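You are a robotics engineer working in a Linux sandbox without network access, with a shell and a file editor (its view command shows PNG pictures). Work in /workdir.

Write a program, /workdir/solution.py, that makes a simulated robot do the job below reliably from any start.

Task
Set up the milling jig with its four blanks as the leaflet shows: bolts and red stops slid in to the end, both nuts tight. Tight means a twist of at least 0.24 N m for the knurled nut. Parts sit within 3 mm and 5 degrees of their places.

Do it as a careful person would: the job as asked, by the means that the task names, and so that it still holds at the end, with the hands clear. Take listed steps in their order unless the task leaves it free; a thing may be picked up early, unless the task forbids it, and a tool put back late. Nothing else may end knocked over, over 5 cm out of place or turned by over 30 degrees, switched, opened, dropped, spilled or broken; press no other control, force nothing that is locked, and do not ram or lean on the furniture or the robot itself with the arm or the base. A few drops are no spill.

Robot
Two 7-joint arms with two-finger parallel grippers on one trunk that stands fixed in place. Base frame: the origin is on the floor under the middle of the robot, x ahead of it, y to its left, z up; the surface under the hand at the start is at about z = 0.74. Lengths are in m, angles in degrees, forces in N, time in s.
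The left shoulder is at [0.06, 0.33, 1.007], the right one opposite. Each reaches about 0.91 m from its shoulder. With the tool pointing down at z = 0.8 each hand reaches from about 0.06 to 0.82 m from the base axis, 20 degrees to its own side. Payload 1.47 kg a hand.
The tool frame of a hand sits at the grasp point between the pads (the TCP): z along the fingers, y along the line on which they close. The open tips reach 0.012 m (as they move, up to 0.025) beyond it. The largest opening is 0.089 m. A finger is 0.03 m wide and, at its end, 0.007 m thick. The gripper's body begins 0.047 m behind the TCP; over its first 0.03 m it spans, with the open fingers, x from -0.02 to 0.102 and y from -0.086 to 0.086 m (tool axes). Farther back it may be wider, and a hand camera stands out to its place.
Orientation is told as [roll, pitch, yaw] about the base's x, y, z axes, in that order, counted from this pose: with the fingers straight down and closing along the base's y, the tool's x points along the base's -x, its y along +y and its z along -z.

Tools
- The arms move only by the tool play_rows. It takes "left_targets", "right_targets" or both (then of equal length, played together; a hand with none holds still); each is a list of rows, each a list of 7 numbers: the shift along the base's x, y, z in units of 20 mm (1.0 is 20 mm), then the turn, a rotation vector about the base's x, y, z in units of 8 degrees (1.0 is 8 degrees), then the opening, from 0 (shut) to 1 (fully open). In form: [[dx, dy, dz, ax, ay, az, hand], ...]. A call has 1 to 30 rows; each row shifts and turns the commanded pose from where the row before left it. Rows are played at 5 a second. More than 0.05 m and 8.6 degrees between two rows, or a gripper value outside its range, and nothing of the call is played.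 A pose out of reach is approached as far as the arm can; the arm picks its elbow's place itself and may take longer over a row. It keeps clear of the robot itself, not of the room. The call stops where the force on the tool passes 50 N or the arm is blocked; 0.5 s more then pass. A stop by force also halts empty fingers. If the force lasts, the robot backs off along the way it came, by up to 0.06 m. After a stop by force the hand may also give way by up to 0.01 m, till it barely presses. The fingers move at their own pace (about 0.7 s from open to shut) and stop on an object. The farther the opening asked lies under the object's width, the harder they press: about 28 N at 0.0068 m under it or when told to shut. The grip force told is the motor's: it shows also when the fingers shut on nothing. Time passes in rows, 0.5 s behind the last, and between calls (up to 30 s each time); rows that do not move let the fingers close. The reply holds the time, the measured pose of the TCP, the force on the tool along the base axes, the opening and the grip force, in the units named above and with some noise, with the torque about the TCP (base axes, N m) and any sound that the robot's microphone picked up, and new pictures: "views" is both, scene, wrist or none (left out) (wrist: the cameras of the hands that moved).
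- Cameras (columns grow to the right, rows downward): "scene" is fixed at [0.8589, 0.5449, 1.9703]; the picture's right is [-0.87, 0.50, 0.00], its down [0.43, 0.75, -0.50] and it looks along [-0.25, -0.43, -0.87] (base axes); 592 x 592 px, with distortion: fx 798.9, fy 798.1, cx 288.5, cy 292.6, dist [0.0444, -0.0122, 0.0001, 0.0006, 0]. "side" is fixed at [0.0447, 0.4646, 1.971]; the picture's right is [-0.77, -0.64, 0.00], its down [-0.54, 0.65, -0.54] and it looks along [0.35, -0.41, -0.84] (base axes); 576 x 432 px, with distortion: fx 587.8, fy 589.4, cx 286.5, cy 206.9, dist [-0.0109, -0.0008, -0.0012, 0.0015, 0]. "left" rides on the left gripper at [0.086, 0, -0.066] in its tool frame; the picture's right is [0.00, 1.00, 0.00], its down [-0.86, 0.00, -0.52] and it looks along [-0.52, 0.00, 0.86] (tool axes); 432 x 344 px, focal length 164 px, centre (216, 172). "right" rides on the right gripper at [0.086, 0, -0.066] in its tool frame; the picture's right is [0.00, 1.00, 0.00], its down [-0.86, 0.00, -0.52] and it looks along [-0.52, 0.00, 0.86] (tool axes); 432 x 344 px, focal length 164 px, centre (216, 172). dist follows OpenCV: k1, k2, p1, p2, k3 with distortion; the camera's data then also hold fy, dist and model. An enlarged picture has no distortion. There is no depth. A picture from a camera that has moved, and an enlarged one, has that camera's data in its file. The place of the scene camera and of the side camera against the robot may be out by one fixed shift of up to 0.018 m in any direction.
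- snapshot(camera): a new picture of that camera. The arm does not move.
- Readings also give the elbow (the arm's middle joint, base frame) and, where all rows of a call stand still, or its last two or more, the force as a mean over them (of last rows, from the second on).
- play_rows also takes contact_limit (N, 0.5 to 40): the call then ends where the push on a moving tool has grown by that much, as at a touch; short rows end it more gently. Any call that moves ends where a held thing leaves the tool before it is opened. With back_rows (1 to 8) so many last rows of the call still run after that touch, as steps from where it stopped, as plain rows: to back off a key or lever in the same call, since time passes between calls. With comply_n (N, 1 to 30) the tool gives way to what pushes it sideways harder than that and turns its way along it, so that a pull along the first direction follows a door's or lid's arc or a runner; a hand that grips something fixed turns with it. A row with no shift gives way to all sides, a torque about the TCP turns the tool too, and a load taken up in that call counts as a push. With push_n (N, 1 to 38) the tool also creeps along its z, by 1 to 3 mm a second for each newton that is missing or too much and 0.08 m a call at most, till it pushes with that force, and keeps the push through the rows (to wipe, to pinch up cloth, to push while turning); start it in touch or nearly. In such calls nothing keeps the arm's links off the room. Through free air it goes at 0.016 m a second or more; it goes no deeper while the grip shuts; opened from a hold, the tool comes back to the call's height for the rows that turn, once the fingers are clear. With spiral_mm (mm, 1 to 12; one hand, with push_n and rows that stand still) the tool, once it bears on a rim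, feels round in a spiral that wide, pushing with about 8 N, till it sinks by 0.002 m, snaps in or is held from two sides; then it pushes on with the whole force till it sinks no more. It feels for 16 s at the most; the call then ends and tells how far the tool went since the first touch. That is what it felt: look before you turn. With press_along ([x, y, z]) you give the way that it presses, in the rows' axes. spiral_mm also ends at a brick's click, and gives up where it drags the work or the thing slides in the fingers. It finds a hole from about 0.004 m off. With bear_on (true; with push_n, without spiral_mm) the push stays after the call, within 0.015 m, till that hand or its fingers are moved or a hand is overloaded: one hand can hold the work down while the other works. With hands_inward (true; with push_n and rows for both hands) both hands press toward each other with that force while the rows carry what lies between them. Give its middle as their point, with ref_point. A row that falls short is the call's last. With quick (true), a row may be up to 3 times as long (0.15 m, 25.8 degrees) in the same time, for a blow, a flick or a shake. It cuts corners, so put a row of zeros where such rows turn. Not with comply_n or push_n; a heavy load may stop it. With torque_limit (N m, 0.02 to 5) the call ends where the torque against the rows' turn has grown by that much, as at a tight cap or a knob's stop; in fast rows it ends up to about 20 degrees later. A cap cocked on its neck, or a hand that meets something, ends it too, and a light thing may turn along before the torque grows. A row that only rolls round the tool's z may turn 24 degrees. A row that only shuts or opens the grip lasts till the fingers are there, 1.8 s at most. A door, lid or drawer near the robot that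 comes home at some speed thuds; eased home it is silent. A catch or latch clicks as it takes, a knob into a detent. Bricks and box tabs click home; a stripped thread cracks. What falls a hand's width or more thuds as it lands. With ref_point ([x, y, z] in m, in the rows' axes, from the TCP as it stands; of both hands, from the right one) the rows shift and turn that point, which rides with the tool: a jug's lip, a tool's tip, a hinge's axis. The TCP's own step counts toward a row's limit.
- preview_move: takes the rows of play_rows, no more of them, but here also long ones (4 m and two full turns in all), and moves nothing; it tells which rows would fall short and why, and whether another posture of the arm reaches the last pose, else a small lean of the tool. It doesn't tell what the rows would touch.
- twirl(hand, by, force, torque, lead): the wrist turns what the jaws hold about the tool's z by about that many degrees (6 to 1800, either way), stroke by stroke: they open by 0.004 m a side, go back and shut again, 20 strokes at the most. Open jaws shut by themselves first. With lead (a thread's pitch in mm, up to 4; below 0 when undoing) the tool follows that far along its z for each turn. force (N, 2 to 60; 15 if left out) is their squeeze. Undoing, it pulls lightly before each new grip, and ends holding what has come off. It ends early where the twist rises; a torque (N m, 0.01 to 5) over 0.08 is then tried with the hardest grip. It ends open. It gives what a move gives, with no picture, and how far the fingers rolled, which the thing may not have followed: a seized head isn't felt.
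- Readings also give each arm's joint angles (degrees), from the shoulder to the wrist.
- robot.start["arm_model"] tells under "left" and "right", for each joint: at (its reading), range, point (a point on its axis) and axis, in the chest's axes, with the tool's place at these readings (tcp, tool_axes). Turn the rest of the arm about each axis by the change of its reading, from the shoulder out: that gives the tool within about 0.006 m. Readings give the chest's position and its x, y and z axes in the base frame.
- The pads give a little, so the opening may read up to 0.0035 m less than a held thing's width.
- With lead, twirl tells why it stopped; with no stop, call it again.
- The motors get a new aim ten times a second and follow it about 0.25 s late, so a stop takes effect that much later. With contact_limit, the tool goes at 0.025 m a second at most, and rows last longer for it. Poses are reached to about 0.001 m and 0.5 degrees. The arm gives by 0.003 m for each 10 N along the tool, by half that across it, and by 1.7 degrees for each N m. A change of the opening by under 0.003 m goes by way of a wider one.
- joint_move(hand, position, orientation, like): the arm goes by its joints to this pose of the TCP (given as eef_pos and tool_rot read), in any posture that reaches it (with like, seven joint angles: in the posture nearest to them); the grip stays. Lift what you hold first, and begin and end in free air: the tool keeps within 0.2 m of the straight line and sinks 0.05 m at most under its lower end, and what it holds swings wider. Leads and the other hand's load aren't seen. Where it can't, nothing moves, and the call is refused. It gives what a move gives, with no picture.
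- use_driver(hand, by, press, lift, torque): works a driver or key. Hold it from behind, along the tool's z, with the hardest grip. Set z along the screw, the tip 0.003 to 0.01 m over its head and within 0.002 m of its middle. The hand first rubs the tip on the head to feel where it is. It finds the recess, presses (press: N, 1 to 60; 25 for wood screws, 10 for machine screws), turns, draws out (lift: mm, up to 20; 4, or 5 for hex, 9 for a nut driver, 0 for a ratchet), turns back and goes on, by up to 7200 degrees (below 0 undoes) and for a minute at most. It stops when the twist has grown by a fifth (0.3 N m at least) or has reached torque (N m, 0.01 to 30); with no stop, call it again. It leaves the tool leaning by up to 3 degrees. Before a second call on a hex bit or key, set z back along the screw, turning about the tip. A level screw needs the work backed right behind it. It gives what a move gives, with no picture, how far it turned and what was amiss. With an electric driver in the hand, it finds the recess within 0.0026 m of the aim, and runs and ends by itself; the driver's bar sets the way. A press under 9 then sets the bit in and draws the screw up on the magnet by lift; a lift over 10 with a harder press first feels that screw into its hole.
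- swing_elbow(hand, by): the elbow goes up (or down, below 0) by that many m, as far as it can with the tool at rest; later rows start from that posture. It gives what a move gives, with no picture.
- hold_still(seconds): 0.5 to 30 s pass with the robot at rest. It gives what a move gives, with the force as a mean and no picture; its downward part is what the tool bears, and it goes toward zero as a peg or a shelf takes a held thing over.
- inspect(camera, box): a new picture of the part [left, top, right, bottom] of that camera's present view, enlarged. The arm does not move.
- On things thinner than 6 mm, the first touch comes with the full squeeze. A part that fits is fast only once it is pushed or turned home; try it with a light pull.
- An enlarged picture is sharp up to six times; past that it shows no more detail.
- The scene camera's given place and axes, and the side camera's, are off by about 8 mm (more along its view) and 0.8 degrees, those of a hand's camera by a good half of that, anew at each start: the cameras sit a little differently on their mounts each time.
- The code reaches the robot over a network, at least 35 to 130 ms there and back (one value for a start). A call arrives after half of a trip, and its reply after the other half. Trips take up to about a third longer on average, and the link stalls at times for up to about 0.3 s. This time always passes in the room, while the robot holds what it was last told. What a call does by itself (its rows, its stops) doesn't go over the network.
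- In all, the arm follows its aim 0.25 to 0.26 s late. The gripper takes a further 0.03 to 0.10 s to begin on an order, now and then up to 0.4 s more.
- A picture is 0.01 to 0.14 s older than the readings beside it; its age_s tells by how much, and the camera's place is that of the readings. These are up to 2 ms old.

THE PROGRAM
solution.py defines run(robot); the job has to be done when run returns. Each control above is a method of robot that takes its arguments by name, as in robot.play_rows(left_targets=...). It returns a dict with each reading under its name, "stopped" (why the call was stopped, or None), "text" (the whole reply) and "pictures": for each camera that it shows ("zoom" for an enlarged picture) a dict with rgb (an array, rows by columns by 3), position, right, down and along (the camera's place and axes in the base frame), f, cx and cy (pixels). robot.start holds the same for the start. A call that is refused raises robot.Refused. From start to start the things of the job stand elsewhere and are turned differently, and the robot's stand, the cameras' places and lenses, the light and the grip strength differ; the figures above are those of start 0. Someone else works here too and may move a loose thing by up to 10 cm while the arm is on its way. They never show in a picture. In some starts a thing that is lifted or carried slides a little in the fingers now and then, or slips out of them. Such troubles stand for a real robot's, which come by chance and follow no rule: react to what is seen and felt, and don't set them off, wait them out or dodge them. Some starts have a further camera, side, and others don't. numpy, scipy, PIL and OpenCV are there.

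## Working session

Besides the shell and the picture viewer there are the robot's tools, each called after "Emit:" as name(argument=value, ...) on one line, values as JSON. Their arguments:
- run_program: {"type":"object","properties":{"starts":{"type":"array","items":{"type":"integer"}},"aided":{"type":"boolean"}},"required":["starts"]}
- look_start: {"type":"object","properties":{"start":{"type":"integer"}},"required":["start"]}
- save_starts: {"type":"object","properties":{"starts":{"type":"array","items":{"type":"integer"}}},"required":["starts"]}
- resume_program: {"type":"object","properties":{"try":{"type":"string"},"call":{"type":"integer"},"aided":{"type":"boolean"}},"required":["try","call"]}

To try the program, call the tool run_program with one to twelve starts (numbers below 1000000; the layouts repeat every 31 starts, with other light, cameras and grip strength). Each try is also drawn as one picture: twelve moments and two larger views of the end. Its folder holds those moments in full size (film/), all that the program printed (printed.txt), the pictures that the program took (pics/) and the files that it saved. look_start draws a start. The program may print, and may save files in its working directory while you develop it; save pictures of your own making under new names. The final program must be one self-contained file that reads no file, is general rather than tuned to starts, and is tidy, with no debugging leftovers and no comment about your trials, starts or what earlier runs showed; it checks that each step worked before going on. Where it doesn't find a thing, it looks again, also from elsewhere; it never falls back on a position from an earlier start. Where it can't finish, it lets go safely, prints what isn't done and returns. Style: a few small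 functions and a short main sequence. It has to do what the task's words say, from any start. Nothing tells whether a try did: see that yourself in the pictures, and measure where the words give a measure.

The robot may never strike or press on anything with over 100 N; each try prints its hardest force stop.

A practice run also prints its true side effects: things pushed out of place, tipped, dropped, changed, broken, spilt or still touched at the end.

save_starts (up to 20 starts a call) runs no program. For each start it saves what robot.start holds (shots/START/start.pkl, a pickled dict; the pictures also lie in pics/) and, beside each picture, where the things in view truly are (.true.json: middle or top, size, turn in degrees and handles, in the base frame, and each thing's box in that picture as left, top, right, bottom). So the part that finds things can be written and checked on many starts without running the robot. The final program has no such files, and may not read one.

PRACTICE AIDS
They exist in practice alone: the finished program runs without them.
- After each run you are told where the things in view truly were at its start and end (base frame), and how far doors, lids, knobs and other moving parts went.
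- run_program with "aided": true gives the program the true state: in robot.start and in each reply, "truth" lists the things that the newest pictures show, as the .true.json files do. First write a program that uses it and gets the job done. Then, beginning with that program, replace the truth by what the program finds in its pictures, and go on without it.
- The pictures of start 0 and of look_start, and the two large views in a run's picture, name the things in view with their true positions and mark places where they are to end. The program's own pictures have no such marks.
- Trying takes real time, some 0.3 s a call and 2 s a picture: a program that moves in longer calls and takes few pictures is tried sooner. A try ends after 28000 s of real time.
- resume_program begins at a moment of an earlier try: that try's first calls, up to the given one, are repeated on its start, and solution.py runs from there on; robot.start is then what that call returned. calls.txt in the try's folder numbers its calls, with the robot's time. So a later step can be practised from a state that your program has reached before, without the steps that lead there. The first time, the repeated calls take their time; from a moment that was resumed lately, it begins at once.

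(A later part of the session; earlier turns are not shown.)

```bash
cd /workdir; cat src/b_vision.py src/d_bench.py
```

```text
# ---------------------------------------------------------------- pictures

SLIDE = np.eye(6)[[0, 1]]
SLIDE_AND_TURN = np.eye(6)[[0, 1, 5]]
SHIFT_AND_TURN = np.eye(6)[[0, 1, 2, 5]]


class View:
    """A picture of a hand camera, with the hand's state at that moment."""

    def __init__(self, arm, picture, wide):
        self.arm, self.rgb, self.f = arm, picture["rgb"], picture["f"]
        self.centre = np.array([picture["cx"], picture["cy"]]) - 0.5
        self.told = np.eye(4)
        axes = np.c_[picture["right"], picture["down"], picture["along"]]
        self.told[:3] = np.c_[Rotation.from_matrix(axes).as_matrix(), picture["position"]]
        self.bias = (self.told @ inv(LENS))[:3, 3] - arm.read("eef_pos")
        self.fingers = finger(arm.opening) + [PALM]
        smooth = cv2.GaussianBlur(self.rgb.astype(np.float32), (0, 0), 0.7)
        if wide:
            arm.wood = wood_colour(smooth, arm.wood)
        self.image = smooth / arm.wood
        self.fields = {}

    @property
    def pose(self):
        return self.arm.frame @ self.told @ self.arm.mount

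    def project(self, points):
        """Pixels of points, and how they move (column, row) for each m along the base axes."""
        pose = self.pose
        local = (points - pose[:3, 3]) @ pose[:3, :3]
        depth = np.maximum(local[:, 2:], 1e-3)
        flat = local[:, :2] / depth
        slope = (pose[:3, :2].T - flat[:, :, None] * pose[:3, 2]) * (self.f / depth)[:, :, None]
        return flat * self.f + self.centre, slope

    def behind_fingers(self, points):
        to_tool = LENS @ inv(self.arm.frame @ self.told)
        local, eye = apply(to_tool, points), apply(to_tool, self.pose[:3, 3])
        local[:, 1] = abs(local[:, 1])
        return hidden(self.fingers, local, eye * [1, 0, 1], -0.0008)

    def edges(self, shape, pose, others=()):
        """A shape's edges in view: points, pixels, normals, and the pixels' slopes."""
        eye = self.pose[:3, 3]
        edges = shape.edges(apply(inv(pose), eye))
        points = apply(pose, edges[:, :3])
        pixels, slope = self.project(points)
        along = np.einsum("nij,nj->ni", slope, edges[:, 3:] @ pose[:3, :3].T)
        normals = along[:, ::-1] * [1, -1] / (norm(along, axis=1)[:, None] + 1e-9)
        seen = ((pixels > 3) & (pixels < np.array(self.rgb.shape[1::-1]) - 4)).all(1)
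        seen &= norm(along, axis=1) > 0.25 * norm(slope[:, 0], axis=1)
        seen &= ~self.behind_fingers(points)
        for other in others:
            if apart(other.pose, pose) < 0.3:
                seen &= ~other.hides(points, eye, 0.001)
        return points[seen], pixels[seen], normals[seen], slope[seen]

    def shows(self, thing, others):
        """Whether enough of a thing would be seen, and from near enough, to judge it."""
        eye = self.pose[:3, 3]
        if apart(self.pose, thing.pose) > 1.3 * (eye[2] - TABLE):
            return False
        whole = thing.shape.edges(apply(inv(thing.pose), eye))
        return len(self.edges(thing.shape, thing.pose, others)[0]) > 0.5 * len(whole)

    @cached_property
    def shade(self):
        return np.log(self.image + 0.3)

    def field(self, blur):
        """Edge strength (0 to 1) and doubled edge angle at each pixel, as one complex number."""
        blur = round(max(blur, 0.5) * 2) / 2
        if blur not in self.fields:
            gx, gy = (cv2.Sobel(self.shade, -1, *order, scale=1 / 8) for order in ((1, 0), (0, 1)))
            strength = (gx * gx + gy * gy).sum(2) + 0.03 ** 2
            pair = np.dstack([(gx * gx - gy * gy).sum(2), 2 * (gx * gy).sum(2)]) / strength[..., None]
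            pair = cv2.GaussianBlur(pair, (0, 0), blur)
            self.fields[blur] = pair[..., 0] + 1j * pair[..., 1]
        return self.fields[blur]

    def nearest_edges(self, pixels, normals, reach):
        """How far along each normal the picture has an edge, and whether it has one."""
        steps = np.arange(-reach - 1, reach + 1.1, 0.5)
        spots = pixels[:, None, None] + normals[:, None, None] * steps[:, None, None]
        spots = spots + (normals[:, ::-1] * [1, -1])[:, None, None] * np.array([-1, 0, 1])[:, None]
        where = spots[..., 1], spots[..., 0]
        profile = np.dstack([map_coordinates(self.shade[..., c], where, order=1, mode="nearest").mean(2)
                             for c in range(3)])
        strength, steps = norm(profile[:, 2:] - profile[:, :-2], axis=2), steps[1:-1]
        a, b, c = strength[:, :-2], strength[:, 1:-1], strength[:, 2:]
        merit = np.where((b >= a) & (b >= c) & (b > 0.02), b ** 0.5 * np.exp(-(steps[1:-1] / reach) ** 2), 0)
        best = np.arange(len(pixels)), merit.argmax(1)
        fine = 0.25 * (a - c)[best] / np.minimum((a - 2 * b + c)[best], -1e-9)
        return steps[1:-1][best[1]] + np.clip(fine, -0.25, 0.25), merit[best] > 0

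    @cached_property
    def colours(self):
        """For each colour, how much each pixel has it (0 to 1), times and beside the pixel's weight."""
        r, g, b = self.shade.transpose(2, 0, 1)
        warm, green, light = r - b, g - (r + b) / 2, self.image.mean(2)
        blue, red = ramp(-warm, 0.5, 0.65), ramp(-green, 0.1, 0.2) * ramp(warm, -0.3, -0.1)
        shares = {"blue": blue, "red": red, "yellow": ramp(green, 0.06, 0.14),
                  "bronze": ramp(warm, 0.06, 0.2) * (1 - red),
                  "metal": np.maximum(ramp(-warm, 0.12, 0.26), ramp(-light, -0.45, -0.3)) * (1 - blue) * (1 - red)}
        rows, columns = np.mgrid[:light.shape[0]:4, :light.shape[1]:4]
        rays = np.c_[(np.c_[columns.ravel(), rows.ravel()] - self.centre) / self.f, np.ones(rows.size)]
        steep = ramp(-rays @ self.pose[2, :3] / norm(rays, axis=1), 0.4, 1) ** 3
        weight = (steep * ~self.behind_fingers(apply(self.pose, rays))).reshape(rows.shape)
        weight = cv2.resize(cv2.erode(weight, np.ones((3, 3))), light.shape[::-1])
        return {name: np.dstack([share * weight, weight]).astype(np.float32) for name, share in shares.items()}


def wood_colour(image, before):
    """The table's colour in a picture, or the earlier one where too little of the table shows."""
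    pixels = image[:200:3, ::3].reshape(-1, 3)
    r, g, b = (pixels / (pixels.sum(1, keepdims=True) + 1)).T
    wood = (abs(r - b - 0.17) < 0.09) & (abs(g - (r + b) / 2) < 0.03) & (pixels.sum(1) > 90)
    return np.median(pixels[wood], axis=0) if wood.mean() > 0.1 else before


def robust_solve(slopes, misses, scale, damping):
    """Least squares in which misses well beyond the scale count less and less."""
    step = np.zeros(slopes.shape[1])
    for _ in range(8):
        weighted = slopes.T / (1 + ((misses - slopes @ step) / scale) ** 2)
        step = np.linalg.solve(weighted @ slopes + np.diag(damping), weighted @ misses)
    return step


def edge_misses(view, shape, pose, reach, others=()):
    """Points of a shape's edges, how their pixels move across the edge, and the pixels they miss it by."""
    points, pixels, normals, slope = view.edges(shape, pose, others)
    misses, found = view.nearest_edges(pixels, normals, reach)
    return points[found], np.einsum("ni,nij->nj", normals, slope)[found], misses[found]


def twist_slopes(points, gradients, centre):
    return np.hstack([gradients, np.cross(points - centre, gradients)])


def refine(views, shape, pose, freedom, others=(), reaches=(6, 4, 3, 2, 2)):
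    """Move a pose within the given twists till the shape's edges lie on those of the pictures."""
    for reach in reaches:
        points, gradients, misses = (np.concatenate(column) for column in
                                     zip(*(edge_misses(view, shape, pose, reach, others) for view in views)))
        slopes = twist_slopes(points, gradients, pose[:3, 3]) @ freedom.T
        damping = 100 + 1e5 * (freedom[:, :3] ** 2).sum(1)
        pose = twisted(pose, robust_solve(slopes, misses, reach / 4, damping) @ freedom)
    return pose


def agreement(views, shape, pose, shifts, blur, others=()):
    """For each shift of the pose: how well the pictures' edges agree with the shape's (0 to 1)."""
    total, count = np.zeros(len(shifts)), 0
    for view in views:
        points, pixels, normals, slope = view.edges(shape, pose, others)
        if len(points) == 0:
            continue
        field = view.field(blur * view.f / norm(pose[:3, 3] - view.told[:3, 3]))
        columns, rows = np.rint(pixels[:, :, None] + slope @ shifts.T).astype(int).transpose(1, 0, 2)
        values = field[rows.clip(0, field.shape[0] - 1), columns.clip(0, field.shape[1] - 1)]
        total += (((normals[:, 0] - 1j * normals[:, 1]) ** 2) @ values).real
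        count += len(points)
    return total / (count + 20)


def quality(views, shape, pose, others=()):
    return agreement(views, shape, pose, np.zeros((1, 3)), 0, others)[0]


def search(views, shape, poses, axes, span, step, others=()):
    """The best few of these poses, each shifted by up to the span along the two axes."""
    grid = np.array(list(product(spaced(-span, span, step), repeat=2))) @ axes
    scores = np.array([agreement(views, shape, pose, grid, step / 2, others) for pose in poses])
    return [at(*grid[scores[i].argmax()]) @ poses[i] for i in np.argsort(-scores.max(1))[:3]]


def locate(views, shape, guess, span, turns=(0,), others=(), step=0.001):
    """The pose of a thing that rests near the guess, and the quality of that fit."""
    middle = Thing(shape, guess).middle
    poses = [at(*middle, turn) @ at(*-middle) @ guess for turn in turns]
    freedom = SLIDE_AND_TURN if shape.period or tilt(guess) > 20 else SLIDE
    fits = [refine(views, shape, pose, freedom, others)
            for pose in search(views, shape, poses, SLIDE[:, :3], span, step, others)]
    return max(((pose, quality(views, shape, pose, others)) for pose in fits), key=lambda fit: fit[1])


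def spot_jig(view, guess, turns):
    """The jig's pose as one picture shows it, and the quality of that fit."""
    pose = locate([view], JIG_TOP, guess, 0.03, turns, step=0.004)[0]
    pose = refine([view], JIG_TOP, pose, SHIFT_AND_TURN, reaches=(8, 5, 3, 2))
    return pose, quality([view], JIG_TOP, pose)


def calibrate(arm, views, jig):
    """Find how the camera sits on its mount, and how the arm's own frame lies to the jig."""
    def correct(sightings, scale):
        slopes = []
        for view, points, gradients, _ in sightings:
            mount = twist_slopes(points, gradients, view.pose[:3, 3]) @ np.kron(np.eye(2), view.pose[:3, :3])
            slopes.append(-np.c_[mount, twist_slopes(points, gradients, jig[:3, 3])])
        misses = np.concatenate([sighting[3] for sighting in sightings])
        step = robust_solve(np.vstack(slopes), misses, scale, ([1e5] * 3 + [1e4] * 3) * 2)
        arm.mount = arm.mount @ twisted(np.eye(4), step[:6])
        arm.frame = twisted(jig, step[6:]) @ inv(jig) @ arm.frame

    rough = []
    for view in views:
        pose, score = spot_jig(view, jig, (0,))
        points, pixels, normals, slope = view.edges(JIG_TOP, jig)
        misses = ((view.project(apply(pose @ inv(jig), points))[0] - pixels) * normals).sum(1)
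        log2("   spot", (pose - jig)[:3, 3] * 1000, score)  # DBG
        if score > 0.5:
            rough.append((view, points, np.einsum("ni,nij->nj", normals, slope), misses))
    if rough:
        correct(rough, 5)
        for reach in (8, 6, 4, 3, 2, 2):
            correct([(view, *edge_misses(view, JIG_TOP, jig, reach)) for view in views], reach / 4)


# ---------------------------------------------------------------- the table seen from above

CELL, CORNER, CELLS = 0.002, np.array([0.15, -0.8]), (480, 800)


def layer(views, colour, z):
    """How much of a colour the pictures show at each cell of the level plane at this height."""
    total = 0
    for view in views:
        camera = view.pose
        plane = np.c_[[0, CELL, 0], [CELL, 0, 0], np.r_[CORNER, z] - camera[:3, 3]]
        lens = np.array([[view.f, 0, view.centre[0]], [0, view.f, view.centre[1]], [0, 0, 1]])
        total = total + cv2.warpPerspective(view.colours[colour], lens @ camera[:3, :3].T @ plane, CELLS[::-1],
                                            flags=cv2.INTER_LINEAR | cv2.WARP_INVERSE_MAP)
    return total[..., 0] / (total[..., 1] + 0.01)


def stencil(points, rim):
    """A filter that answers 1 where a colour fills the outline of these points and no more."""
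    half = int(abs(points[:, :2]).max() / CELL) + rim + 2
    inside = np.zeros((2 * half + 1,) * 2, np.uint8)
    inside[tuple(np.rint(points[:, :2] / CELL).astype(int).T + half)] = 1
    inside = cv2.morphologyEx(inside, cv2.MORPH_CLOSE, np.ones((5, 5), np.uint8))
    disc = cv2.getStructuringElement(cv2.MORPH_ELLIPSE, (2 * rim + 1,) * 2)
    around = cv2.dilate(inside, disc) - inside
    return (inside / inside.sum() - around / around.sum()).astype(np.float32)


def blobs(shares, points, turns, rim, count):
    """The places (x, y, turn, score) where the outline of these points best fits a layer."""
    scores = np.array([cv2.filter2D(shares, -1, stencil(apply(at(yaw=turn), points), rim)) for turn in turns])
    best = scores.max(0)
    peaks = np.argwhere((best == maximum_filter(best, 11)) & (best > 0.1))
    peaks = peaks[np.argsort(-best[tuple(peaks.T)])[:count]]
    return [(*(CORNER + CELL * peak), turns[scores[:, peak[0], peak[1]].argmax()], best[tuple(peak)])
            for peak in peaks]


# ---------------------------------------------------------------- what stands where

def find_jig(views):
    """The jig's pose, roughly, or None."""
    fits = [(None, 0.5)]
    for x, y, turn, _ in blobs(layer(views, JIG.colour, TABLE + JIG.level), JIG.skin, range(-20, 21, 5), 8, 3):
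        guess = at(x, y, TABLE, turn)
        for view in sorted(views, key=lambda view: apart(view.pose, guess))[:2]:
            fits.append(spot_jig(view, guess, (-3, 0, 3)))
    log("jig", [(fit[0][:3, 3], fit[1]) for fit in fits[1:]])  # DBG
    pose = max(fits, key=lambda fit: fit[1])[0]
    return None if pose is None else raised(pose, TABLE - pose[2, 3])


def find_furniture(views, jig):
    """The leaflet behind the jig, and the bin."""
    leaflet, score = locate(views, LEAFLET, jig @ at(0.2, pitch=30), 0.12, range(-24, 25, 2), step=0.006)
    log("leaflet", leaflet[:2, 3], angles(leaflet), score)  # DBG
    furniture = [Thing(LEAFLET, leaflet)]
    for x, y, turn, _ in blobs(layer(views, BIN.colour, TABLE + BIN.level), BIN.skin, [0], 8, 1):
        pose, score = locate(views, BIN, at(x, y, TABLE, turn), 0.08, range(-12, 13, 3), step=0.005)
        log("bin", x, y, pose[:2, 3], angles(pose)[0], score)  # DBG
        furniture.append(Thing(BIN, pose))
    return furniture


def sightings(views, rest, known):
    """Places where a part seems to rest in this way, each with the weight of its evidence."""
    shape = rest.shape
    shares = layer(views, shape.colour, rest.middle[2] if rest.toppled else TABLE + shape.level)
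    for x, y, turn, _ in blobs(shares, rest.skin, rest.turns(15)[:12], 3, shape.count + 6):
        thing = Thing(shape, at(x, y, 0, turn) @ rest.pose)
        if any(other.covers(thing) for other in known):
            continue
        near = sorted((view for view in views if view.shows(thing, known)),
                      key=lambda view: apart(view.pose, thing.pose))[:3]
        if near:
            span = 0.02 if rest.toppled else 0.008
            thing.pose, score = locate(near, shape, thing.pose, span, rest.turns(15), known, step=0.002)
            log2("   seen", shape.name, thing.middle[:2], round(tilt(thing.pose)), angles(thing.pose)[0], score)  # DBG
            if score > 0.3:
                yield (score - 0.25) * len(shape.edges(UP)), thing


def recognise(views, thing, known):
    """Find how a sighted part rests, from close pictures; the answer is the quality of that fit, and the part."""
    fits = [locate(views, thing.shape, at(*thing.middle[:2]) @ rest.pose, 0.024, rest.turns(4), known, step=0.002)
            for rest in thing.shape.rests]
    pose, score = max(fits, key=lambda fit: fit[1])
    log("   recognise", thing.shape.name, Thing(thing.shape, pose).middle, round(tilt(pose)), angles(pose)[0], [fit[1] for fit in fits])  # DBG
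    for view in views: dump("recognise_" + thing.shape.name, view, (thing.shape, pose, known))  # DBG
    return min(score, *(quality([view], thing.shape, pose, known) + 0.15 for view in views)), Thing(thing.shape, pose)


class Bench:
    """The arms, and all that is known of the table."""

    def __init__(self, robot):
        self.arms = [Arm(robot, "left"), Arm(robot, "right")]
        self.arm = self.arms[1]     # the one at work; the other waits at home
        self.jig, self.furniture, self.loose, self.mounted = None, [], [], []

    def imagined(self, loose, more=()):
        """The table with only these loose parts, and with more seats filled."""
        bench = copy(self)
        bench.loose, bench.mounted = list(loose), self.mounted + list(more)
        return bench

    def things(self, *but):
        return [thing for thing in [Thing(JIG, self.jig)] + self.furniture + self.loose + self.mounted
                if thing not in but]

    def missing(self, shape):
        return shape.count - sum(part.shape is shape for part in self.loose + self.mounted + [self.arm.load] if part)

    def has_gone(self, part, view):
        others = self.things(part)
        return (view.shows(part, others)
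                and locate([view], part.shape, part.pose, 0.004, others=others, step=0.002)[1] < 0.3)

    def note(self, thing, gone=()):
        """Take a sighting into the list of loose parts: as one of those gone from their places, or as a new one."""
        was = [part for part in gone if part.shape is thing.shape]
        if not (self.is_free(thing, gone) and (was or self.missing(thing.shape))):
            return False
        if was:
            part = min(was, key=lambda part: apart(part.pose, thing.pose))
            log("   moved", part.shape.name, part.pose[:2, 3], thing.pose[:2, 3], round(tilt(thing.pose)))  # DBG
            part.pose = thing.pose
            gone.remove(part)
        else:
            log("   found", thing.shape.name, thing.pose[:2, 3], round(tilt(thing.pose)))  # DBG
            self.loose.append(thing)
        return True

    def is_free(self, thing, gone):
        """Whether a thing would be on the table, and not where another is."""
        x, y, _ = apply(inv(self.jig), thing.middle)
        return (-0.35 < x < 0.4 and abs(y) < 0.66
                and not any(other.covers(thing) or thing.covers(other) for other in self.things(*gone)))
```

```bash
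cd /workdir; cat src/e_plan.py
```

```text
# ---------------------------------------------------------------- planning

GAP = 0.005         # air between each finger and a part before the grip
CRUISE = 0.145      # all but the leaflet is lower than this
AMPLE = 0.007       # more room than this is no better
STYLES = sorted(product((0, 12, 24, 36), (0, -0.005, 0.005, -0.01, 0.01)),
                key=lambda style: style[0] / 12000 + abs(style[1]) / 5)       # lean, and shift along the pads
BITES = sorted((abs(shift) / 8 + (0.008 - depth) / 3, shift, depth)           # cost, that shift, and depth
               for shift, depth in product((0, -0.006, 0.006, -0.011, 0.011), (0.008, 0.005, 0.0025)))


@dataclass(eq=False)
class Seat(Thing):
    """A part where it is to end, and the pose at which the last, straight part of its way begins."""
    entry: np.ndarray

    @property
    def path(self):
        shares = spaced(0, 1, 0.25) if apart(self.pose, self.entry) > 0.01 else [1]
        return [self.entry + share * (self.pose - self.entry) for share in shares]


@dataclass
class Plan:
    merit: float
    room: float
    arm: Arm
    part: Thing
    grasp: np.ndarray       # the tool in the part's frame
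    width: float
    seat: Seat
    turn: float = 0.0       # of the part in its seat

    @property
    def tool(self):
        return self.part.pose @ self.grasp

    def hover(self, margin):
        """The tool with its fingertips so far over the part."""
        return raised(self.tool, self.part.skin[:, 2].max() - lowest(self.tool, self.width)[0] + margin)


def seats(jig):
    """The seats in the order of the leaflet."""
    def slid(shape, x, y, half):
        return Seat(shape, jig @ at(x, y, APRON), jig @ at(MOUTH - half - 0.005, y, APRON))

    def lowered(shape, x, y, z, rim, yaw=0):
        return Seat(shape, jig @ at(x, y, z, yaw), jig @ at(x, y, rim + 0.004, yaw))

    return ([slid(BOLT, 0, y, 0.014) for y in SLOTS] + [slid(STOP, -0.0365, y, 0.0225) for y in SLOTS]
            + [lowered(PIN, PIN_HOLE, 0, APRON, PLATE)]
            + [lowered(LINER, 0, y, APRON, PLATE) for y in BORES]
            + [lowered(BLANK, 0, y, APRON, 0.054) for y in BORES]
            + [lowered(CLAMP, 0, y, 0.082, 0.12, 90) for y in SLOTS]
            + [lowered(WASHER, 0, y, 0.096, 0.12) for y in SLOTS]
            + [lowered(NUT, 0, y, 0.104, 0.12) for y in SLOTS])


def grasps(shape, lean, shift):
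    """For each turn of the hand about a part: the tool in the part's frame, and the part's width."""
    x, z = shape.grip
    height = max(z, 0.001 + 0.015 * np.sin(np.radians(lean)))
    if height + shift * np.tan(np.radians(lean)) > z + 0.0025:
        return {}
    turns = range(0, 360, 90 if len(shape.widths) > 1 else 10)
    widths = {turn: shape.widths[turn // 90 % len(shape.widths)] for turn in turns}
    return {turn: (at(x, 0, height, turn) @ tool_at(shift, 0, 0, 0, lean) @ at(z=-tip_depth(width)), width)
            for turn, width in widths.items()}


@cache
def hand_bounds(width):
    fingers = finger(width)
    low, high = (np.array([getattr(box, end) for box in fingers + HAND]) for end in ("low", "high"))
    high[:len(fingers), 1] += GAP
    return low.T[..., None], high.T[..., None]


def lowest(tool, width):
    """The height of the lowest corner of each of the hand's boxes, the fingertips first."""
    low, high = (bounds[..., 0].T * tool[2, :3] for bounds in hand_bounds(width))
    return tool[2, 3] + np.minimum(low, high) @ [1, 0, 1] - abs(high[:, 1])


def clearance(tool, width, points):
    """How near the hand comes to those points that are not under its fingertips."""
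    local = tool[:3, :3].T @ (points[points[:, 2] > lowest(tool, width)[0] - 0.001] - tool[:3, 3]).T
    local[1] = abs(local[1])
    local = local[:, None, (local[1] < 0.09) & (local[0] > -0.07) & (local[0] < 0.12)]
    low, high = hand_bounds(width)
    return np.maximum(low - local, local - high).max(0).min(initial=1.0)


def overhead(tool, hang):
    """The pose above this one in which all that hangs so far under the tool clears the parts."""
    return raised(tool, max(0, TABLE + CRUISE + hang - tool[2, 3]))


def in_front(tool, jig):
    """This pose, drawn back from the leaflet."""
    return at(x=min(0, jig[0, 3] + 0.08 - tool[0, 3])) @ tool


def obstacles(bench, pose, *but, reach=0.06):
    points = np.vstack([thing.skin for thing in bench.things(*but)])
    return points[norm(points[:, :2] - pose[:2, 3], axis=1) < reach + 1.5 * (points[:, 2] - TABLE)]


def room(bench, arm, poses, grasp, width, points):
    """The least room of an arm that comes down to the first of a part's poses and goes through the rest."""
    tools = [pose @ grasp for pose in poses]
    above = overhead(tools[0], (tools[0] - poses[0])[2, 3])
    tools.append(in_front(above, bench.jig))
    if any(arm.slack(tool) < 0.006 for tool in (above, tools[0], *tools[-2:])):
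        return -1.0
    return min(AMPLE, *(clearance(tool, width, points) for tool in tools))


def best_plan(bench, parts, seat=None, styles=STYLES, but=None):
    """The best way to take one of these parts, and to bring it to the seat if one is given."""
    shape, best, least_cost = parts[0].shape, Plan(-1, -1, *[None] * 6), 1
    points = {thing: obstacles(bench, thing.pose, thing, but) for thing in parts + [seat] if thing}
    for lean, shift in styles:
        cost, options = lean / 12000 + abs(shift) / 5, grasps(shape, lean, shift)
        if AMPLE - cost <= best.room - least_cost:
            break
        for arm in bench.arms:
            def ways(thing, poses):
                rooms = {turn: room(bench, arm, poses, *option, points[thing]) for turn, option in options.items()}
                return [(turn, value, arm.winding(poses[0] @ options[turn][0]))
                        for turn, value in rooms.items() if value > -1]

            puts = ways(seat, seat.path) if seat else [(0, AMPLE, 180)]
            takes = [(part, *way) for part in parts if puts for way in ways(part, [part.pose])]
            waking = 0.0005 * (apart(arm.pose, arm.home) < 0.02)
            for (part, a, take, first), (b, put, last) in product(takes, puts):
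                turning = abs(first - 180) + abs(last - 180) / 2 + abs(first - last)
                crossing = max(0, -arm.side * part.pose[1, 3] - 0.1)
                merit = min(take, put) - cost - turning / 500000 - crossing / 200 - waking
                if merit > best.merit and not (seat and shape.period and (b - a) % shape.period):
                    best, least_cost = Plan(merit, min(take, put), arm, part, *options[a], seat, b - a), cost
    return best


def free_spots(bench, part, near):
    """Places on the table with room around them, the nearest first."""
    others = KDTree(np.vstack([thing.skin[:, :2] for thing in bench.things(part)]))
    spots = [at(*bench.jig[:2, 3] + place) for place in product(spaced(-0.29, -0.01, 0.04), spaced(-0.48, 0.48, 0.04))]
    return sorted((spot for spot in spots if others.query(spot[:2, 3])[0] > 0.07), key=lambda spot: apart(spot, near))


def plan_aside(bench, part, seat=None):
    """A way to set a part down on a free spot, from which it can then go to the seat if one is given."""
    if part.toppled:
        return None
    enough, best = min(0.005, best_plan(bench, [part]).room - 0.001), None
    for spot in free_spots(bench, part, at(0.45, (part.pose[1, 3] + (seat or part).pose[1, 3]) / 4))[:40]:
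        for turn in range(0, part.shape.period or 1, 30):
            pose = spot @ at(z=TABLE, yaw=turn)
            if seat and best_plan(bench, [Thing(part.shape, pose)], seat, STYLES[:1], but=part).room < 0.002:
                continue
            plan = best_plan(bench, [part], Seat(part.shape, pose, raised(pose, 0.006)), but=part)
            best = plan if best is None or plan.merit > best.merit else best
            if best.room >= enough:
                return best
    return best


def reaches(bench, arm, *tools):
    """Whether an arm would get down to each of these poses in turn, and up again."""
    ways = [(in_front(overhead(tool, 0.06), bench.jig), overhead(tool, 0.06)) for tool in tools]
    return arm.manages(*(pose for tool, (front, over) in zip(tools, ways) for pose in (front, over, tool, over, front)))


def placings(bench, plan, rest):
    """The plan with its part set down in this way, for each of the nearest free spots at which the hand has room."""
    def has_room(pose):
        return room(bench, plan.arm, [pose], plan.grasp, plan.width, points) > 0.004

    points = np.vstack([thing.skin for thing in bench.things(plan.part)])
    spots = free_spots(bench, plan.part, at(0.45, plan.part.pose[1, 3] * 0.8))[:60:3]
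    poses = (spot @ at(yaw=turn) @ rest for spot, turn in product(spots, sorted(range(-180, 180, 45), key=abs)))
    if lowest(rest @ plan.grasp, plan.width).min() > TABLE - 0.002:
        for pose in islice(filter(has_room, poses), 24):
            yield replace(plan, seat=Seat(plan.part.shape, pose, raised(pose, 0.006)))


def plan_release(bench):
    """A way to set the load down on a free spot: upright, or else as it hangs."""
    arm, shape = bench.arm, bench.arm.load.shape
    plan = Plan(0, 0, arm, Thing(shape, arm.pose @ arm.load.pose), inv(arm.load.pose), arm.width, None)
    for turned in (at(yaw=angles(plan.part.pose)[0]), plan.part.pose):
        for placing in placings(bench, plan, shape.resting(turned)):
            if reaches(bench, arm, placing.seat.pose @ plan.grasp):
                return placing
    raise Trouble(f"there is no free spot for the {shape.name}")


def axles(part):
    """Lines along which the fingers can close on a toppled part: point, direction, width, and the turn to give it."""
    shape, axis, lean = part.shape, part.pose[:3, 2], tilt(part.pose)
    x, z = shape.grip
    ways = [at(yaw=turn)[:3, 0] for turn in range(0, 360, 45)] if lean > 170 else [np.cross(axis, UP)]
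    for way, turn in product(ways, (lean - shape.settles if lean < 100 else 90, 0)):
        width = shape.widths[-1 if abs(way @ part.pose[:3, 0]) > 0.5 * norm(way) else 0]
        yield apply(part.pose, [x, 0, min(z + 0.008, shape.height - 0.004)]), way / norm(way), width, turn
    if abs(lean - 90) < 20 and shape is not BOLT:
        yield apply(part.pose, [x, 0, shape.height / 2]), axis, shape.height, 0


def lying_grasps(part):
    """Grasps of a toppled part that keep the hand off the table: cost, grasp, width, and how it then rests."""
    for point, way, width, turn in axles(part):
        rest = part.shape.resting(twisted(part.pose, np.r_[0, 0, 0, way * np.radians(turn)]))
        for (x, y, z), lean in product((way, -way), (-30, -21, -12, 0, 15, 30, 45, 60, 69)):
            base = at(*point, np.degrees(np.arctan2(-x, y)), roll=np.degrees(np.arcsin(z))) @ tool_at(0, 0, 0, 0, lean)
            for cost, shift, depth in BITES:
                tool = base @ at(shift, 0, depth - tip_depth(width))
                grasp = inv(part.pose) @ tool
                if (min(*lowest(tool, width), *lowest(rest @ grasp, width)) > TABLE + 0.0008
                        and clearance(tool, width + 0.002, part.skin) > 0):
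                    yield cost + max(abs(lean), tilt(rest @ grasp @ DOWN)) / 30000, grasp, width, rest
                    break


def lying_plans(bench, part, rising, least, suits=lambda pose: True):
    """Ways with this much room to take a toppled part and to set it down, turned toward upright or not."""
    points, plans = obstacles(bench, part.pose, part, reach=0.3), []
    for (cost, grasp, width, rest), arm in product(lying_grasps(part), bench.arms):
        if rising == (tilt(rest) < tilt(part.pose) - 1):
            space = room(bench, arm, [part.pose], grasp, width, points)
            merit = space - cost - abs(arm.winding(part.pose @ grasp) - 180) / 100000
            plans += [(Plan(merit, space, arm, part, grasp, width, None), rest)] * int(space > least)
    for plan, rest in sorted(plans, key=lambda pair: -pair[0].merit)[:8]:
        if reaches(bench, plan.arm, plan.tool):
            for placing in placings(bench, plan, rest):
                if suits(placing.seat.pose) and reaches(bench, plan.arm, plan.tool, placing.seat.pose @ plan.grasp):
                    yield placing


def plan_righting(bench, part):
    """A way to stand a toppled part up, or else to lay it where that can be done; None if there is none."""
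    def suits(pose):
        return any(lying_plans(without, Thing(part.shape, pose), True, 0.003))

    without = bench.imagined(other for other in bench.loose if other is not part)
    for least in (0.003, -0.002):
        for plan in chain(lying_plans(bench, part, True, least), lying_plans(bench, part, False, least, suits)):
            return plan


def must_go_first(bench, seat, part):
    """A loose part that stands in the way to a seat, or that can't be taken once the seat is filled."""
    way = KDTree(Thing(seat.shape, seat.entry).skin)
    now, later = bench.imagined([]), bench.imagined([], [seat])
    for other in bench.loose:
        high = other.skin[other.skin[:, 2] > seat.entry[2, 3] + 0.001]
        if other is part or other.toppled or apart(other.pose, seat.pose) > 0.16:
            continue
        if len(high) and way.query(high)[0].min() < 0.015:
            return other
        left = best_plan(later, [other]).room
        if left < 0.003 and left < best_plan(now, [other]).room - 0.001:
            return other


def detours(bench, parts, seat, styles):
    """Moves that may make more room, each with the room that it has and makes."""
    easiest = best_plan(bench, parts)
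    if easiest.arm:
        yield plan_aside(bench, easiest.part, seat), AMPLE
    for other in bench.loose:
        if other not in parts and any(apart(other.pose, thing.pose) < 0.13 for thing in parts + [seat]):
            rest = bench.imagined(part for part in bench.loose if part is not other)
            made = max(best_plan(rest, parts, seat, styles).room,
                       best_plan(rest, parts).room if easiest.room < 0.003 else -1)
            if made > easiest.room + 0.001 or easiest.room >= 0.003:
                yield plan_aside(bench, other), made


def next_plan(bench, seat):
    """The next move toward filling a seat: straight there, or first onto a free spot."""
    parts = [part for part in bench.loose if part.shape is seat.shape and not part.toppled]
    if not parts:
        raise Trouble(f"no {seat.shape.name} stands ready")
    styles = STYLES[:1] if seat.shape is NUT else STYLES
    plan = best_plan(bench, parts, seat, styles)
    first = must_go_first(bench, seat, plan.part)
    if first:
        plan = plan_aside(bench, first, seat if first in parts else None) or plan
    elif plan.room < 0.003:
        best = plan.room + 0.001
        for detour, made in detours(bench, parts, seat, styles):
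            if detour and min(detour.room, made) > best:
                plan, best = detour, min(detour.room, made) + 0.001
            if best > 0.004:
                break
    if plan.room < -0.003:
        raise Trouble(f"no hand gets at a {seat.shape.name}")
    return plan
```

```bash
cd /workdir; cat src/f_act.py src/g_main.py
```

```text
# ---------------------------------------------------------------- handling

TORQUE = 0.35       # N m, for the nuts
PITCH = 1.5         # mm, of their thread
THREAD = 0.008      # a nut stands this far over its seat where its thread begins


def clear_over(arm, pose):
    """The pose above this one in which the fingers and their load clear the parts."""
    return overhead(pose, max(0.027, -(arm.load.skin @ pose[2, :3]).min() if arm.load else 0))


def travel(bench, goal):
    """Go up, over and down to a pose, passing in front of the leaflet."""
    arm = bench.arm
    up, over = clear_over(arm, arm.pose), clear_over(arm, goal)
    stops = [arm.pose]
    for pose in (up, in_front(up, bench.jig), in_front(over, bench.jig), over):
        if norm(pose - stops[-1]) > 0.004:
            stops.append(pose)
    if len(stops) > 1:
        arm.move(*stops[1:])
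    arm.reach(over)
    arm.reach(goal)


def call_on(bench, arm):
    """Send the other arm home, and give this one a good posture."""
    if bench.arm is not arm:
        send_home(bench)
        bench.arm = arm
    if abs(arm.read("joint angles")[2]) > 50:
        level = tool_at(*in_front(arm.pose, bench.jig)[:3, 3], angles(arm.pose @ DOWN)[0])
        arm.move(overhead(arm.pose, 0.1), overhead(level, 0.1))
        arm.straighten_elbow()


def send_home(bench):
    travel(bench, bench.arm.home)
    call_on(bench, bench.arm)


def look_from(bench, spot, winding):
    """Bring a hand over a spot of the table, or as near to it as it gets."""
    arm = bench.arm if bench.arm.side * spot[1, 3] > -0.1 else bench.arms[bench.arm.side > 0]
    pose = in_front(tool_at(max(0.34, spot[0, 3]), spot[1, 3], 0.93, arm.bearing(spot) + winding), bench.jig)
    while arm.slack(pose) < 0.015:
        pose = at(*(np.array([0.45, 0.3 * arm.side]) - pose[:2, 3]) * 0.05) @ pose
    call_on(bench, arm)
    travel(bench, pose)


def examine(bench, thing, gone=()):
    """Look closely at a sighted part from two sides, and note it; the answer is whether it is there."""
    views = []
    for winding in sorted((100, 260), key=lambda winding: abs(winding - bench.arm.winding(bench.arm.pose))):
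        look_from(bench, at(*thing.middle), winding)
        views.append(bench.arm.look_at(thing.middle, max(0.06, 0.85 * thing.shape.height)))
    score, thing = recognise(views, thing, bench.things(*gone))
    return score > 0.4 and bench.note(thing, gone)


def scan(bench):
    """Look from where the hand is for parts that are missing, or no longer where they were."""
    def wanted(shape):
        return bench.missing(shape) or any(part.shape is shape for part in gone)

    view = bench.arm.look()
    gone = [part for part in bench.loose if bench.has_gone(part, view)]
    log2("   gone", [(part.shape.name, part.pose[:2, 3]) for part in gone])  # DBG
    for shape in filter(wanted, PARTS):
        hints, tried = [hint for rest in shape.rests for hint in sightings([view], rest, bench.things(*gone))], []
        for _, thing in sorted(hints, key=lambda hint: -hint[0]):
            fresh = bench.is_free(thing, gone) and all(norm(thing.middle - other) > 0.03 for other in tried)
            if fresh and wanted(shape) and len(tried) < 3:
                tried.append(thing.middle)
                examine(bench, thing, gone)


def measure(bench, part, flips=(0,)):
    """Look closely at a part that rests on something; the answer is its pose, or None."""
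    view = bench.arm.look_at(part.middle, max(0.04, 0.7 * part.shape.height))
    others = bench.things(part)
    turns = [a + b for a in flips for b in range(-12, 13, 4)] if len(part.turns(6)) > 1 else [0]
    pose, score = locate([view], part.shape, part.pose, 0.01 if part.toppled else 0.006, turns, others)
    log("   measure", part.shape.name, (pose - part.pose)[:3, 3] * 1000, angles(inv(part.pose) @ pose)[0], score)  # DBG
    dump("measure_" + part.shape.name, view, (part.shape, pose, others))  # DBG
    return pose if score > 0.35 else None


def approach(bench, plan):
    """Bring the open fingers over a part, and make sure that it and its neighbours are as planned."""
    arm, part, before = plan.arm, plan.part, plan.part.pose
    call_on(bench, arm)
    arm.asked = plan.width + 2 * GAP
    travel(bench, clear_over(arm, plan.tool))
    scan(bench)
    if norm(part.pose - before) > 0.004:
        raise Trouble(f"a {part.shape.name} has been moved")
    call_on(bench, arm)
    travel(bench, clear_over(arm, plan.tool))
    if room(bench, arm, [before], plan.grasp, plan.width, obstacles(bench, before, part)) < plan.room - 0.003:
        raise Trouble(f"something new stands beside a {part.shape.name}")
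    arm.move(plan.hover(0.02))
    pose = measure(bench, part, (0, 180) if part.shape is STOP else (0,))
    if pose is None:
        bench.loose.remove(part)
        raise Trouble(f"a {part.shape.name} is no longer where it was")
    part.pose = pose
    space = room(bench, arm, [pose], plan.grasp, plan.width, obstacles(bench, pose, part))
    if norm(twist_between(before, pose)[3:]) > 0.5 or space < min(0.002, plan.room - 0.002):
        raise Trouble(f"the way to a {part.shape.name} is not as planned")


def grasp_part(plan):
    """Come down around a part and shut the fingers on it; a washer is so low that they go down to the table."""
    arm, part, name, tool = plan.arm, plan.part, plan.part.shape.name, plan.tool
    arm.reach(plan.hover(0.004))
    arm.feel(arm.way_to(raised(tool, -0.006 if part.shape is WASHER else 0)), 3)
    if arm.way_to(tool)[2] < -0.003:
        raise Trouble(f"the fingers met something on the way to a {name}")
    arm.grip(0)
    if abs(arm.opening - plan.width + 0.001) > 0.0035:
        raise Trouble(f"the fingers missed a {name}")
    held = inv(arm.pose) @ part.pose
    arm.load, arm.width = Thing(part.shape, at(y=-(held @ plan.grasp)[1, 3]) @ held), plan.width


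def take(bench, plan):
    approach(bench, plan)
    grasp_part(plan)
    bench.loose.remove(plan.part)


def check_load(arm, view):
    """Measure how the load sits in the fingers: as it was taken, slid along them, or also tilted."""
    shape, tool = arm.load.shape, arm.pose
    x, y, z = tool[:3, :3].T
    expected, pads, none = tool @ arm.load.pose, tool @ at(z=tip_depth(arm.width) - 0.008), np.zeros(3)
    spun = [expected @ at(yaw=turn) for turn in (range(-24, 25, 12) if shape is BOLT else [0])]
    slid = [pose @ at(z=-by) for pose in spun for by in ((0, 0.024, 0.048) if shape is BOLT else [0])]
    tilted = [pads @ at(pitch=angle) @ inv(pads) @ pose for pose in slid for angle in range(-24, 25, 4)]
    twists = [np.r_[x, none], np.r_[y, none]] + [np.r_[none, expected[:3, 2]]] * bool(shape.period)
    fits = []
    for doubt, guesses, axes, span, more in ((0, spun, [x, y], 0.002, []),
                                             (0.05, slid, [x, UP], 0.014, [np.r_[UP, none]]),
                                             (0.12, tilted, [x, z], 0.014, [np.r_[z, none], np.r_[none, y]])):
        for guess in search([view], shape, guesses, axes, span, 0.001):
            pose = refine([view], shape, guess, np.array(twists + more))
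            sideways = abs(x @ (pose @ inv(expected) @ pads - pads)[:3, 3])
            fits.append((quality([view], shape, pose) - doubt - 0.1 * ramp(sideways, 0.001, 0.003), pose))
            log2("      fit", doubt, (inv(tool) @ (pose - expected))[:3, 3] * 1000, angles(inv(expected) @ pose), fits[-1][0])  # DBG
    score, pose = max(fits, key=lambda fit: fit[0])
    log("   hold", shape.name, (inv(tool) @ (pose - expected))[:3, 3] * 1000, angles(inv(expected) @ pose), [max(f[0] for f in part) for part in np.array_split(np.array(fits, object), [min(3, len(spun)), 2 * min(3, len(spun))])])  # DBG
    dump("hold_" + shape.name, view, (shape, pose), (shape, expected))  # DBG
    if score < 0.2:
        raise Trouble(f"a {shape.name} isn't seen in the fingers")
    arm.load.pose = inv(tool) @ pose


def sight(bench, seat):
    """Measure the load and its seat in one picture; the answer is how far the seat lies from where it was thought."""
    arm = bench.arm
    load = Thing(arm.load.shape, arm.pose @ arm.load.pose)
    view = arm.look_at((load.middle + seat.entry[:3, 3]) / 2 - 0.01 * UP, 0.07)
    check_load(arm, view)
    load.pose = arm.pose @ arm.load.pose
    others = bench.things()[1:] + [load]
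    jig = refine([view], JIG_TOP, bench.jig, SHIFT_AND_TURN, others, reaches=(7, 4, 3, 2))
    shift = jig @ inv(bench.jig) if quality([view], JIG_TOP, jig, others) > 0.5 else np.eye(4)
    log("   jig", (shift @ seat.entry - seat.entry)[:3, 3] * 1000, angles(shift)[0], quality([view], JIG_TOP, jig, others))  # DBG
    items = [(load.shape, load.pose), (JIG_TOP, jig, others)]  # DBG
    if seat.shape in (CLAMP, WASHER, NUT):
        end = shift @ raised(seat.entry, -0.004)
        pose, score = locate([view], BOLT_END, end, 0.003, others=[load], step=0.0005)
        log("   bolt end", (pose - end)[:3, 3] * 1000, score)  # DBG
        items.append((BOLT_END, pose, [load]))  # DBG
        if score > 0.3:
            shift = pose @ inv(end) @ shift
    dump("sight_" + seat.shape.name, view, *items)  # DBG
    return shift


def slide_in(arm, entry, end):
    """Set the load on the apron and push it along the slot; where it meets the mouth, try beside that."""
    arm.move(raised(entry, 0.006))
    if not arm.feel(-0.014 * UP, 2.5):
        return False
    log("   apron", arm.way_to(entry) * -1000)  # DBG
    along = (end - entry)[:3, 3] / apart(entry, end)
    across, press = np.cross(UP, along), -0.0012 * UP
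    for sidestep in (0, 0, 0.0006, -0.0006, 0.0012, -0.0012):
        arm.regrip(press + across * (arm.way_to(end) @ across + sidestep))
        touched = arm.feel(along * (arm.way_to(end) @ along + 0.006), 7)
        log("   slid to", (arm.pose - end)[:3, 3] * 1000)  # DBG
        if touched and apart(arm.pose, end) < 0.004:
            return True
        arm.feel(along * (arm.way_to(entry) @ along) - press, 20)
    if apart(arm.pose, entry) > 0.004:
        arm.load = None
        raise Trouble("a part is stuck in its slot")
    return False


def lower_in(arm, entry, end):
    """Lower the load into its hole, or over its bolt; where it stays on the rim, aim anew and then feel round."""
    for attempt in range(4):
        if attempt == 0:
            arm.move(entry)
        elif attempt == 2:
            arm.move(at(*(end - arm.pose)[:2, 3] * 0.6) @ entry)
        elif attempt == 3:
            arm.play([arm.row()] * 2, push_n=12, spiral_mm=3, press_along=[0, 0, -1])
            log("   SPIRAL to", (arm.pose - end)[:3, 3] * 1000)  # DBG
        arm.feel(UP * (arm.way_to(end)[2] - 0.006), 12)
        log("   lowered to", (arm.pose - end)[:3, 3] * 1000)  # DBG
        if arm.way_to(end)[2] > -0.002:
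            return True
    arm.feel(UP * arm.way_to(entry)[2], 20)
    return False


def twirl(arm, by):
    """Turn a nut on its bolt; the answer is whether the twist rose to the full torque."""
    arm.load = None
    stopped = arm.call("twirl", hand=arm.name, by=by, force=15, torque=TORQUE, lead=PITCH * np.sign(by))
    arm.asked = arm.opening
    return "torque asked for" in (stopped or "")


def start_nut(arm, entry, end):
    """Set the nut on its bolt and turn it till the thread has taken."""
    if not lower_in(arm, entry, raised(end, THREAD)):
        return False
    twirl(arm, 400)
    return True


def let_go(bench):
    arm = bench.arm
    arm.load = None
    arm.grip(arm.width + 2 * GAP)
    arm.move(clear_over(arm, raised(arm.pose, 0.03)))


def mount(bench, plan):
    """Bring the load into its seat."""
    arm, seat, turn = plan.arm, plan.seat, at(yaw=plan.turn)
    fit = {BOLT: slide_in, STOP: slide_in, NUT: start_nut}.get(seat.shape, lower_in)
    for _ in range(3):
        back = at(x=-0.025 if seat.shape is CLAMP else 0)
        travel(bench, raised(seat.entry @ turn @ inv(arm.load.pose) @ back, 0.065 if seat.shape is BOLT else 0.03))
        shift = sight(bench, seat)
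        moved = arm.load.pose @ plan.grasp
        if norm(moved[:3, 3]) > 0.009 or tilt(plan.grasp @ arm.load.pose) > 4:
            raise Trouble(f"a {seat.shape.name} has slid in the fingers")
        if fit(arm, *(shift @ pose @ turn @ inv(arm.load.pose) for pose in (seat.entry, seat.pose))):
            bench.mounted.append(seat)
            return let_go(bench)
    raise Trouble(f"a {seat.shape.name} doesn't go into its place")


def set_down(bench, plan):
    """Set the load down on a free spot."""
    arm, part = plan.arm, Thing(plan.seat.shape, plan.seat.pose @ at(yaw=plan.turn))
    travel(bench, raised(part.pose @ inv(arm.load.pose), 0.035))
    check_load(arm, arm.look_at(apply(arm.pose, arm.load.middle), 0.06))
    end = part.pose @ inv(arm.load.pose)
    arm.move(raised(end, 0.008))
    arm.feel(arm.way_to(raised(end, -0.008)), 4)
    log("   set down", (arm.pose - end)[:3, 3] * 1000)  # DBG
    if arm.way_to(end)[2] < -0.006:
        bench.furniture.append(part)
        raise Trouble(f"something lies where a {part.shape.name} was to be set down")
    let_go(bench)
    if not examine(bench, part):
        raise Trouble(f"a {part.shape.name} isn't where it was set down")


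def reach_for(bench, plan, opening):
    """Bring a hand with this opening just over the place at which a plan takes its part."""
    call_on(bench, plan.arm)
    plan.arm.asked, plan.arm.width = opening, plan.width
    travel(bench, raised(plan.tool, 0.025))
    return plan.arm, plan.tool


def push_home(bench, stop):
    """Push a stop, and the bolt before it, to the end of their slot with the shut fingers."""
    plan = best_plan(bench, [Thing(STOP, stop.pose @ at(-0.033))], but=stop)
    if plan.room < 0:
        raise Trouble("no hand gets at a stop")
    arm, tool = reach_for(bench, plan, 0)
    along = stop.pose[:3, 0]
    if arm.feel(arm.way_to(tool), 3) or not arm.feel(along * 0.025, 8):
        raise Trouble("a stop isn't where it was put")
    log("   pushed", (arm.pose - tool)[:3, 3] * 1000)  # DBG
    arm.move(tool, clear_over(arm, tool))


def turn_nut(bench, nut, by):
    """Undo a nut by so much or, from 0 up, run it down till it is tight, and try the torque once more."""
    plan, tight = best_plan(bench, [nut], styles=STYLES[:1]), 0
    arm, tool = reach_for(bench, plan, plan.width + 2 * GAP)
    for _ in range(7):
        arm.move(tool_at(*tool[:3, 3], angles(arm.pose @ DOWN)[0]))
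        tight = tight + 1 if twirl(arm, by) else 0
        if tight == 2 or by < 0:
            return let_go(bench)
    raise Trouble("a nut doesn't get tight")


def secure(bench, nut):
    """Tighten a nut with its bolt at the end of the slot; the bolt's head turns a little and shoves the stop."""
    stop = min((seat for seat in bench.mounted if seat.shape is STOP), key=lambda seat: apart(seat.pose, nut.pose))
    for attempt in range(2):
        if attempt:
            turn_nut(bench, nut, -180)
        push_home(bench, stop)
        turn_nut(bench, nut, 1800)
        push_home(bench, stop)
        if sits_right(bench, stop):
            return
    raise Trouble("a stop doesn't stay at the end of its slot")


def misfit(seat, pose):
    """How far a part is from its seat, as a share of what is allowed."""
    turn = abs(angles(inv(seat.pose) @ pose)[0]) if seat.shape is CLAMP else 0
    play = 0.002 if seat.shape in (CLAMP, WASHER) else 0       # they go along with the loose bolt
    return max(apart(seat.pose, pose) / (0.003 + play), turn / 5)


def sits_right(bench, seat):
    """Look whether a part sits right, from further sides if the first leaves a doubt."""
    arm, misfits = bench.arm, []
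    for winding in (None, 240, 120):
        if winding:
            travel(bench, clear_over(arm, tool_at(*seat.pose[:3, 3], winding + arm.bearing(seat.pose))))
        pose = measure(bench, seat)
        if pose is not None:
            misfits.append(misfit(seat, pose))
            if misfits[-1] < 0.75:
                return True
    return bool(misfits) and np.mean(misfits) < 1


# ---------------------------------------------------------------- the job

def sweep(arm, x):
    """Wide pictures of an arm's half of the table, looking outward and then inward."""
    views = []
    for yaw, ahead, ys in ((90, 0.61, (0.05, 0.28, 0.5)), (270, 0.45, (0.5, 0.28, 0.05))):
        for y in ys:
            arm.move(tool_at(ahead + x, arm.side * y, 1.0, arm.side * yaw))
            views.append(arm.look())
    return views


def close_ups(arm, jig):
    """Pictures of the jig from three sides."""
    views, point = [], apply(jig, [-0.01, 0.08 * arm.side, PLATE])
    for yaw, lean in ((270, 0), (180, 15), (90, 0)):
        arm.move(aimed(point, arm.side * yaw, lean, 0.215))
        views.append(arm.look_at(point, 0.095))
    return views


def get_bearings(bench, arm):
    """Find the jig and calibrate an arm's camera on it; the answer is the wide pictures taken."""
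    wide, jig = [], bench.jig
    for x in (0, -0.08, 0.05):
        wide += sweep(arm, x)
        arm.bias = np.mean([view.bias for view in wide], axis=0)
        if bench.jig is None:
            jig = find_jig(wide)
        if jig is not None:
            close = close_ups(arm, jig)
            calibrate(arm, close + wide, jig)
            KEEP[arm.name], KEEP["cal" + arm.name] = wide, close  # DBG
            log("calibrated", arm.name, arm.bias * 1000, arm.mount[:3, 3] * 1000, angles(arm.mount), (inv(arm.frame) @ jig)[:3, 3] * 1000, angles(arm.frame), [quality([view], JIG_TOP, jig) for view in close])  # DBG
            arm.move(raised(arm.pose, 0.06))
            if min(quality([view], JIG_TOP, jig) for view in close) > 0.55:
                bench.jig = jig
                return wide
    raise Trouble(f"the {arm.name} camera doesn't find the jig")


def survey(bench):
    """Find the jig and all that stands around it."""
    left, right = bench.arms
    right.move(right.home)
    bench.arm = left
    views = get_bearings(bench, left)
    left.move(left.home)
    bench.arm, right.frame = right, left.frame
    views += get_bearings(bench, right)
    pickle.dump(({k: [vdict(v) for v in vs] for k, vs in KEEP.items()}, bench.jig), open("views.pkl", "wb"))  # DBG
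    bench.furniture = find_furniture(views, bench.jig)
    seen = [sighting for shape in PARTS for sighting in sightings(views, shape.rests[0], bench.things())]
    for _, thing in sorted(seen, key=lambda sighting: -sighting[0]):
        bench.note(thing)
    log("missing", [(s.name, bench.missing(s)) for s in PARTS if bench.missing(s)])  # DBG


def look_around(bench, winding):
    """Look from one place after another, the nearest first, till no part is missing."""
    spots = [bench.jig @ at(x, y) for x, y in product((-0.22, -0.07, 0.08), spaced(-0.5, 0.5, 0.17))]
    spots.sort(key=lambda spot: apart(spot, bench.arm.pose))
    scan(bench)
    for spot in spots:
        if any(bench.missing(shape) for shape in PARTS):
            look_from(bench, spot, winding)
            scan(bench)
    log("missing", [(s.name, bench.missing(s)) for s in PARTS if bench.missing(s)])  # DBG


def free_hand(bench):
    """Set down what the hand holds, and lift it clear."""
    arm = bench.arm
    if arm.load:
        set_down(bench, plan_release(bench))
    elif arm.asked == 0:
        arm.grip(min(FULL_OPENING, arm.opening + 2 * GAP))
    arm.move(overhead(arm.pose, 0.06))


def righting(bench):
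    """A plan for a toppled part, if there is one; it is made with both arms at home."""
    for part in bench.loose:
        if part.toppled:
            send_home(bench)
            plan = plan_righting(bench, part)
            if plan:
                return plan


def fill(bench, seat):
    """Bring a part into its seat, setting aside what is in the way."""
    for _ in range(8):
        if seat in bench.mounted:
            break
        save_state(bench)  # DBG
        plan = righting(bench) or next_plan(bench, seat)
        log("PLAN", describe(plan), "" if plan.seat is seat else "ASIDE")  # DBG
        take(bench, plan)
        (mount if plan.seat is seat else set_down)(bench, plan)
    else:
        raise Trouble(f"there is no room for a {seat.shape.name}")
    if seat.shape is NUT:
        secure(bench, seat)
    if not sits_right(bench, seat):
        raise Trouble(f"a {seat.shape.name} doesn't sit right")


def persist(bench, step, *arguments):
    """Do a step; after a trouble, free the hand, look around and try again."""
    for attempt in range(10):
        try:
            if attempt:
                free_hand(bench)
                look_around(bench, 120 if attempt % 2 else 240)
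            return step(bench, *arguments)
        except Trouble as trouble:
            print(f"Trouble: {trouble}")
            log("TROUBLE", trouble)  # DBG
            last = trouble
            if str(trouble).count("slipped"): dump("slip", bench.arm.look())  # DBG
            if str(trouble).startswith("no ") and attempt > 3: break  # DBG
    raise last


def park(bench):
    """Leave both hands empty and at home."""
    try:
        free_hand(bench)
        send_home(bench)
    except Trouble as trouble:
        print(f"The {bench.arm.name} hand is not at home: {trouble}")


def run(robot):
    bench = Bench(robot)
    try:
        survey(bench)
        for seat in seats(bench.jig):
            persist(bench, fill, seat)
        print("The jig is set up.")
    except Trouble as trouble:
        left = [seat.shape.name for seat in seats(np.eye(4))[len(bench.mounted):]]
        print(f"Not done, as {trouble}. Still to be mounted: {', '.join(left) or 'nothing'}.")
    if bench.jig is not None:
        park(bench)
```

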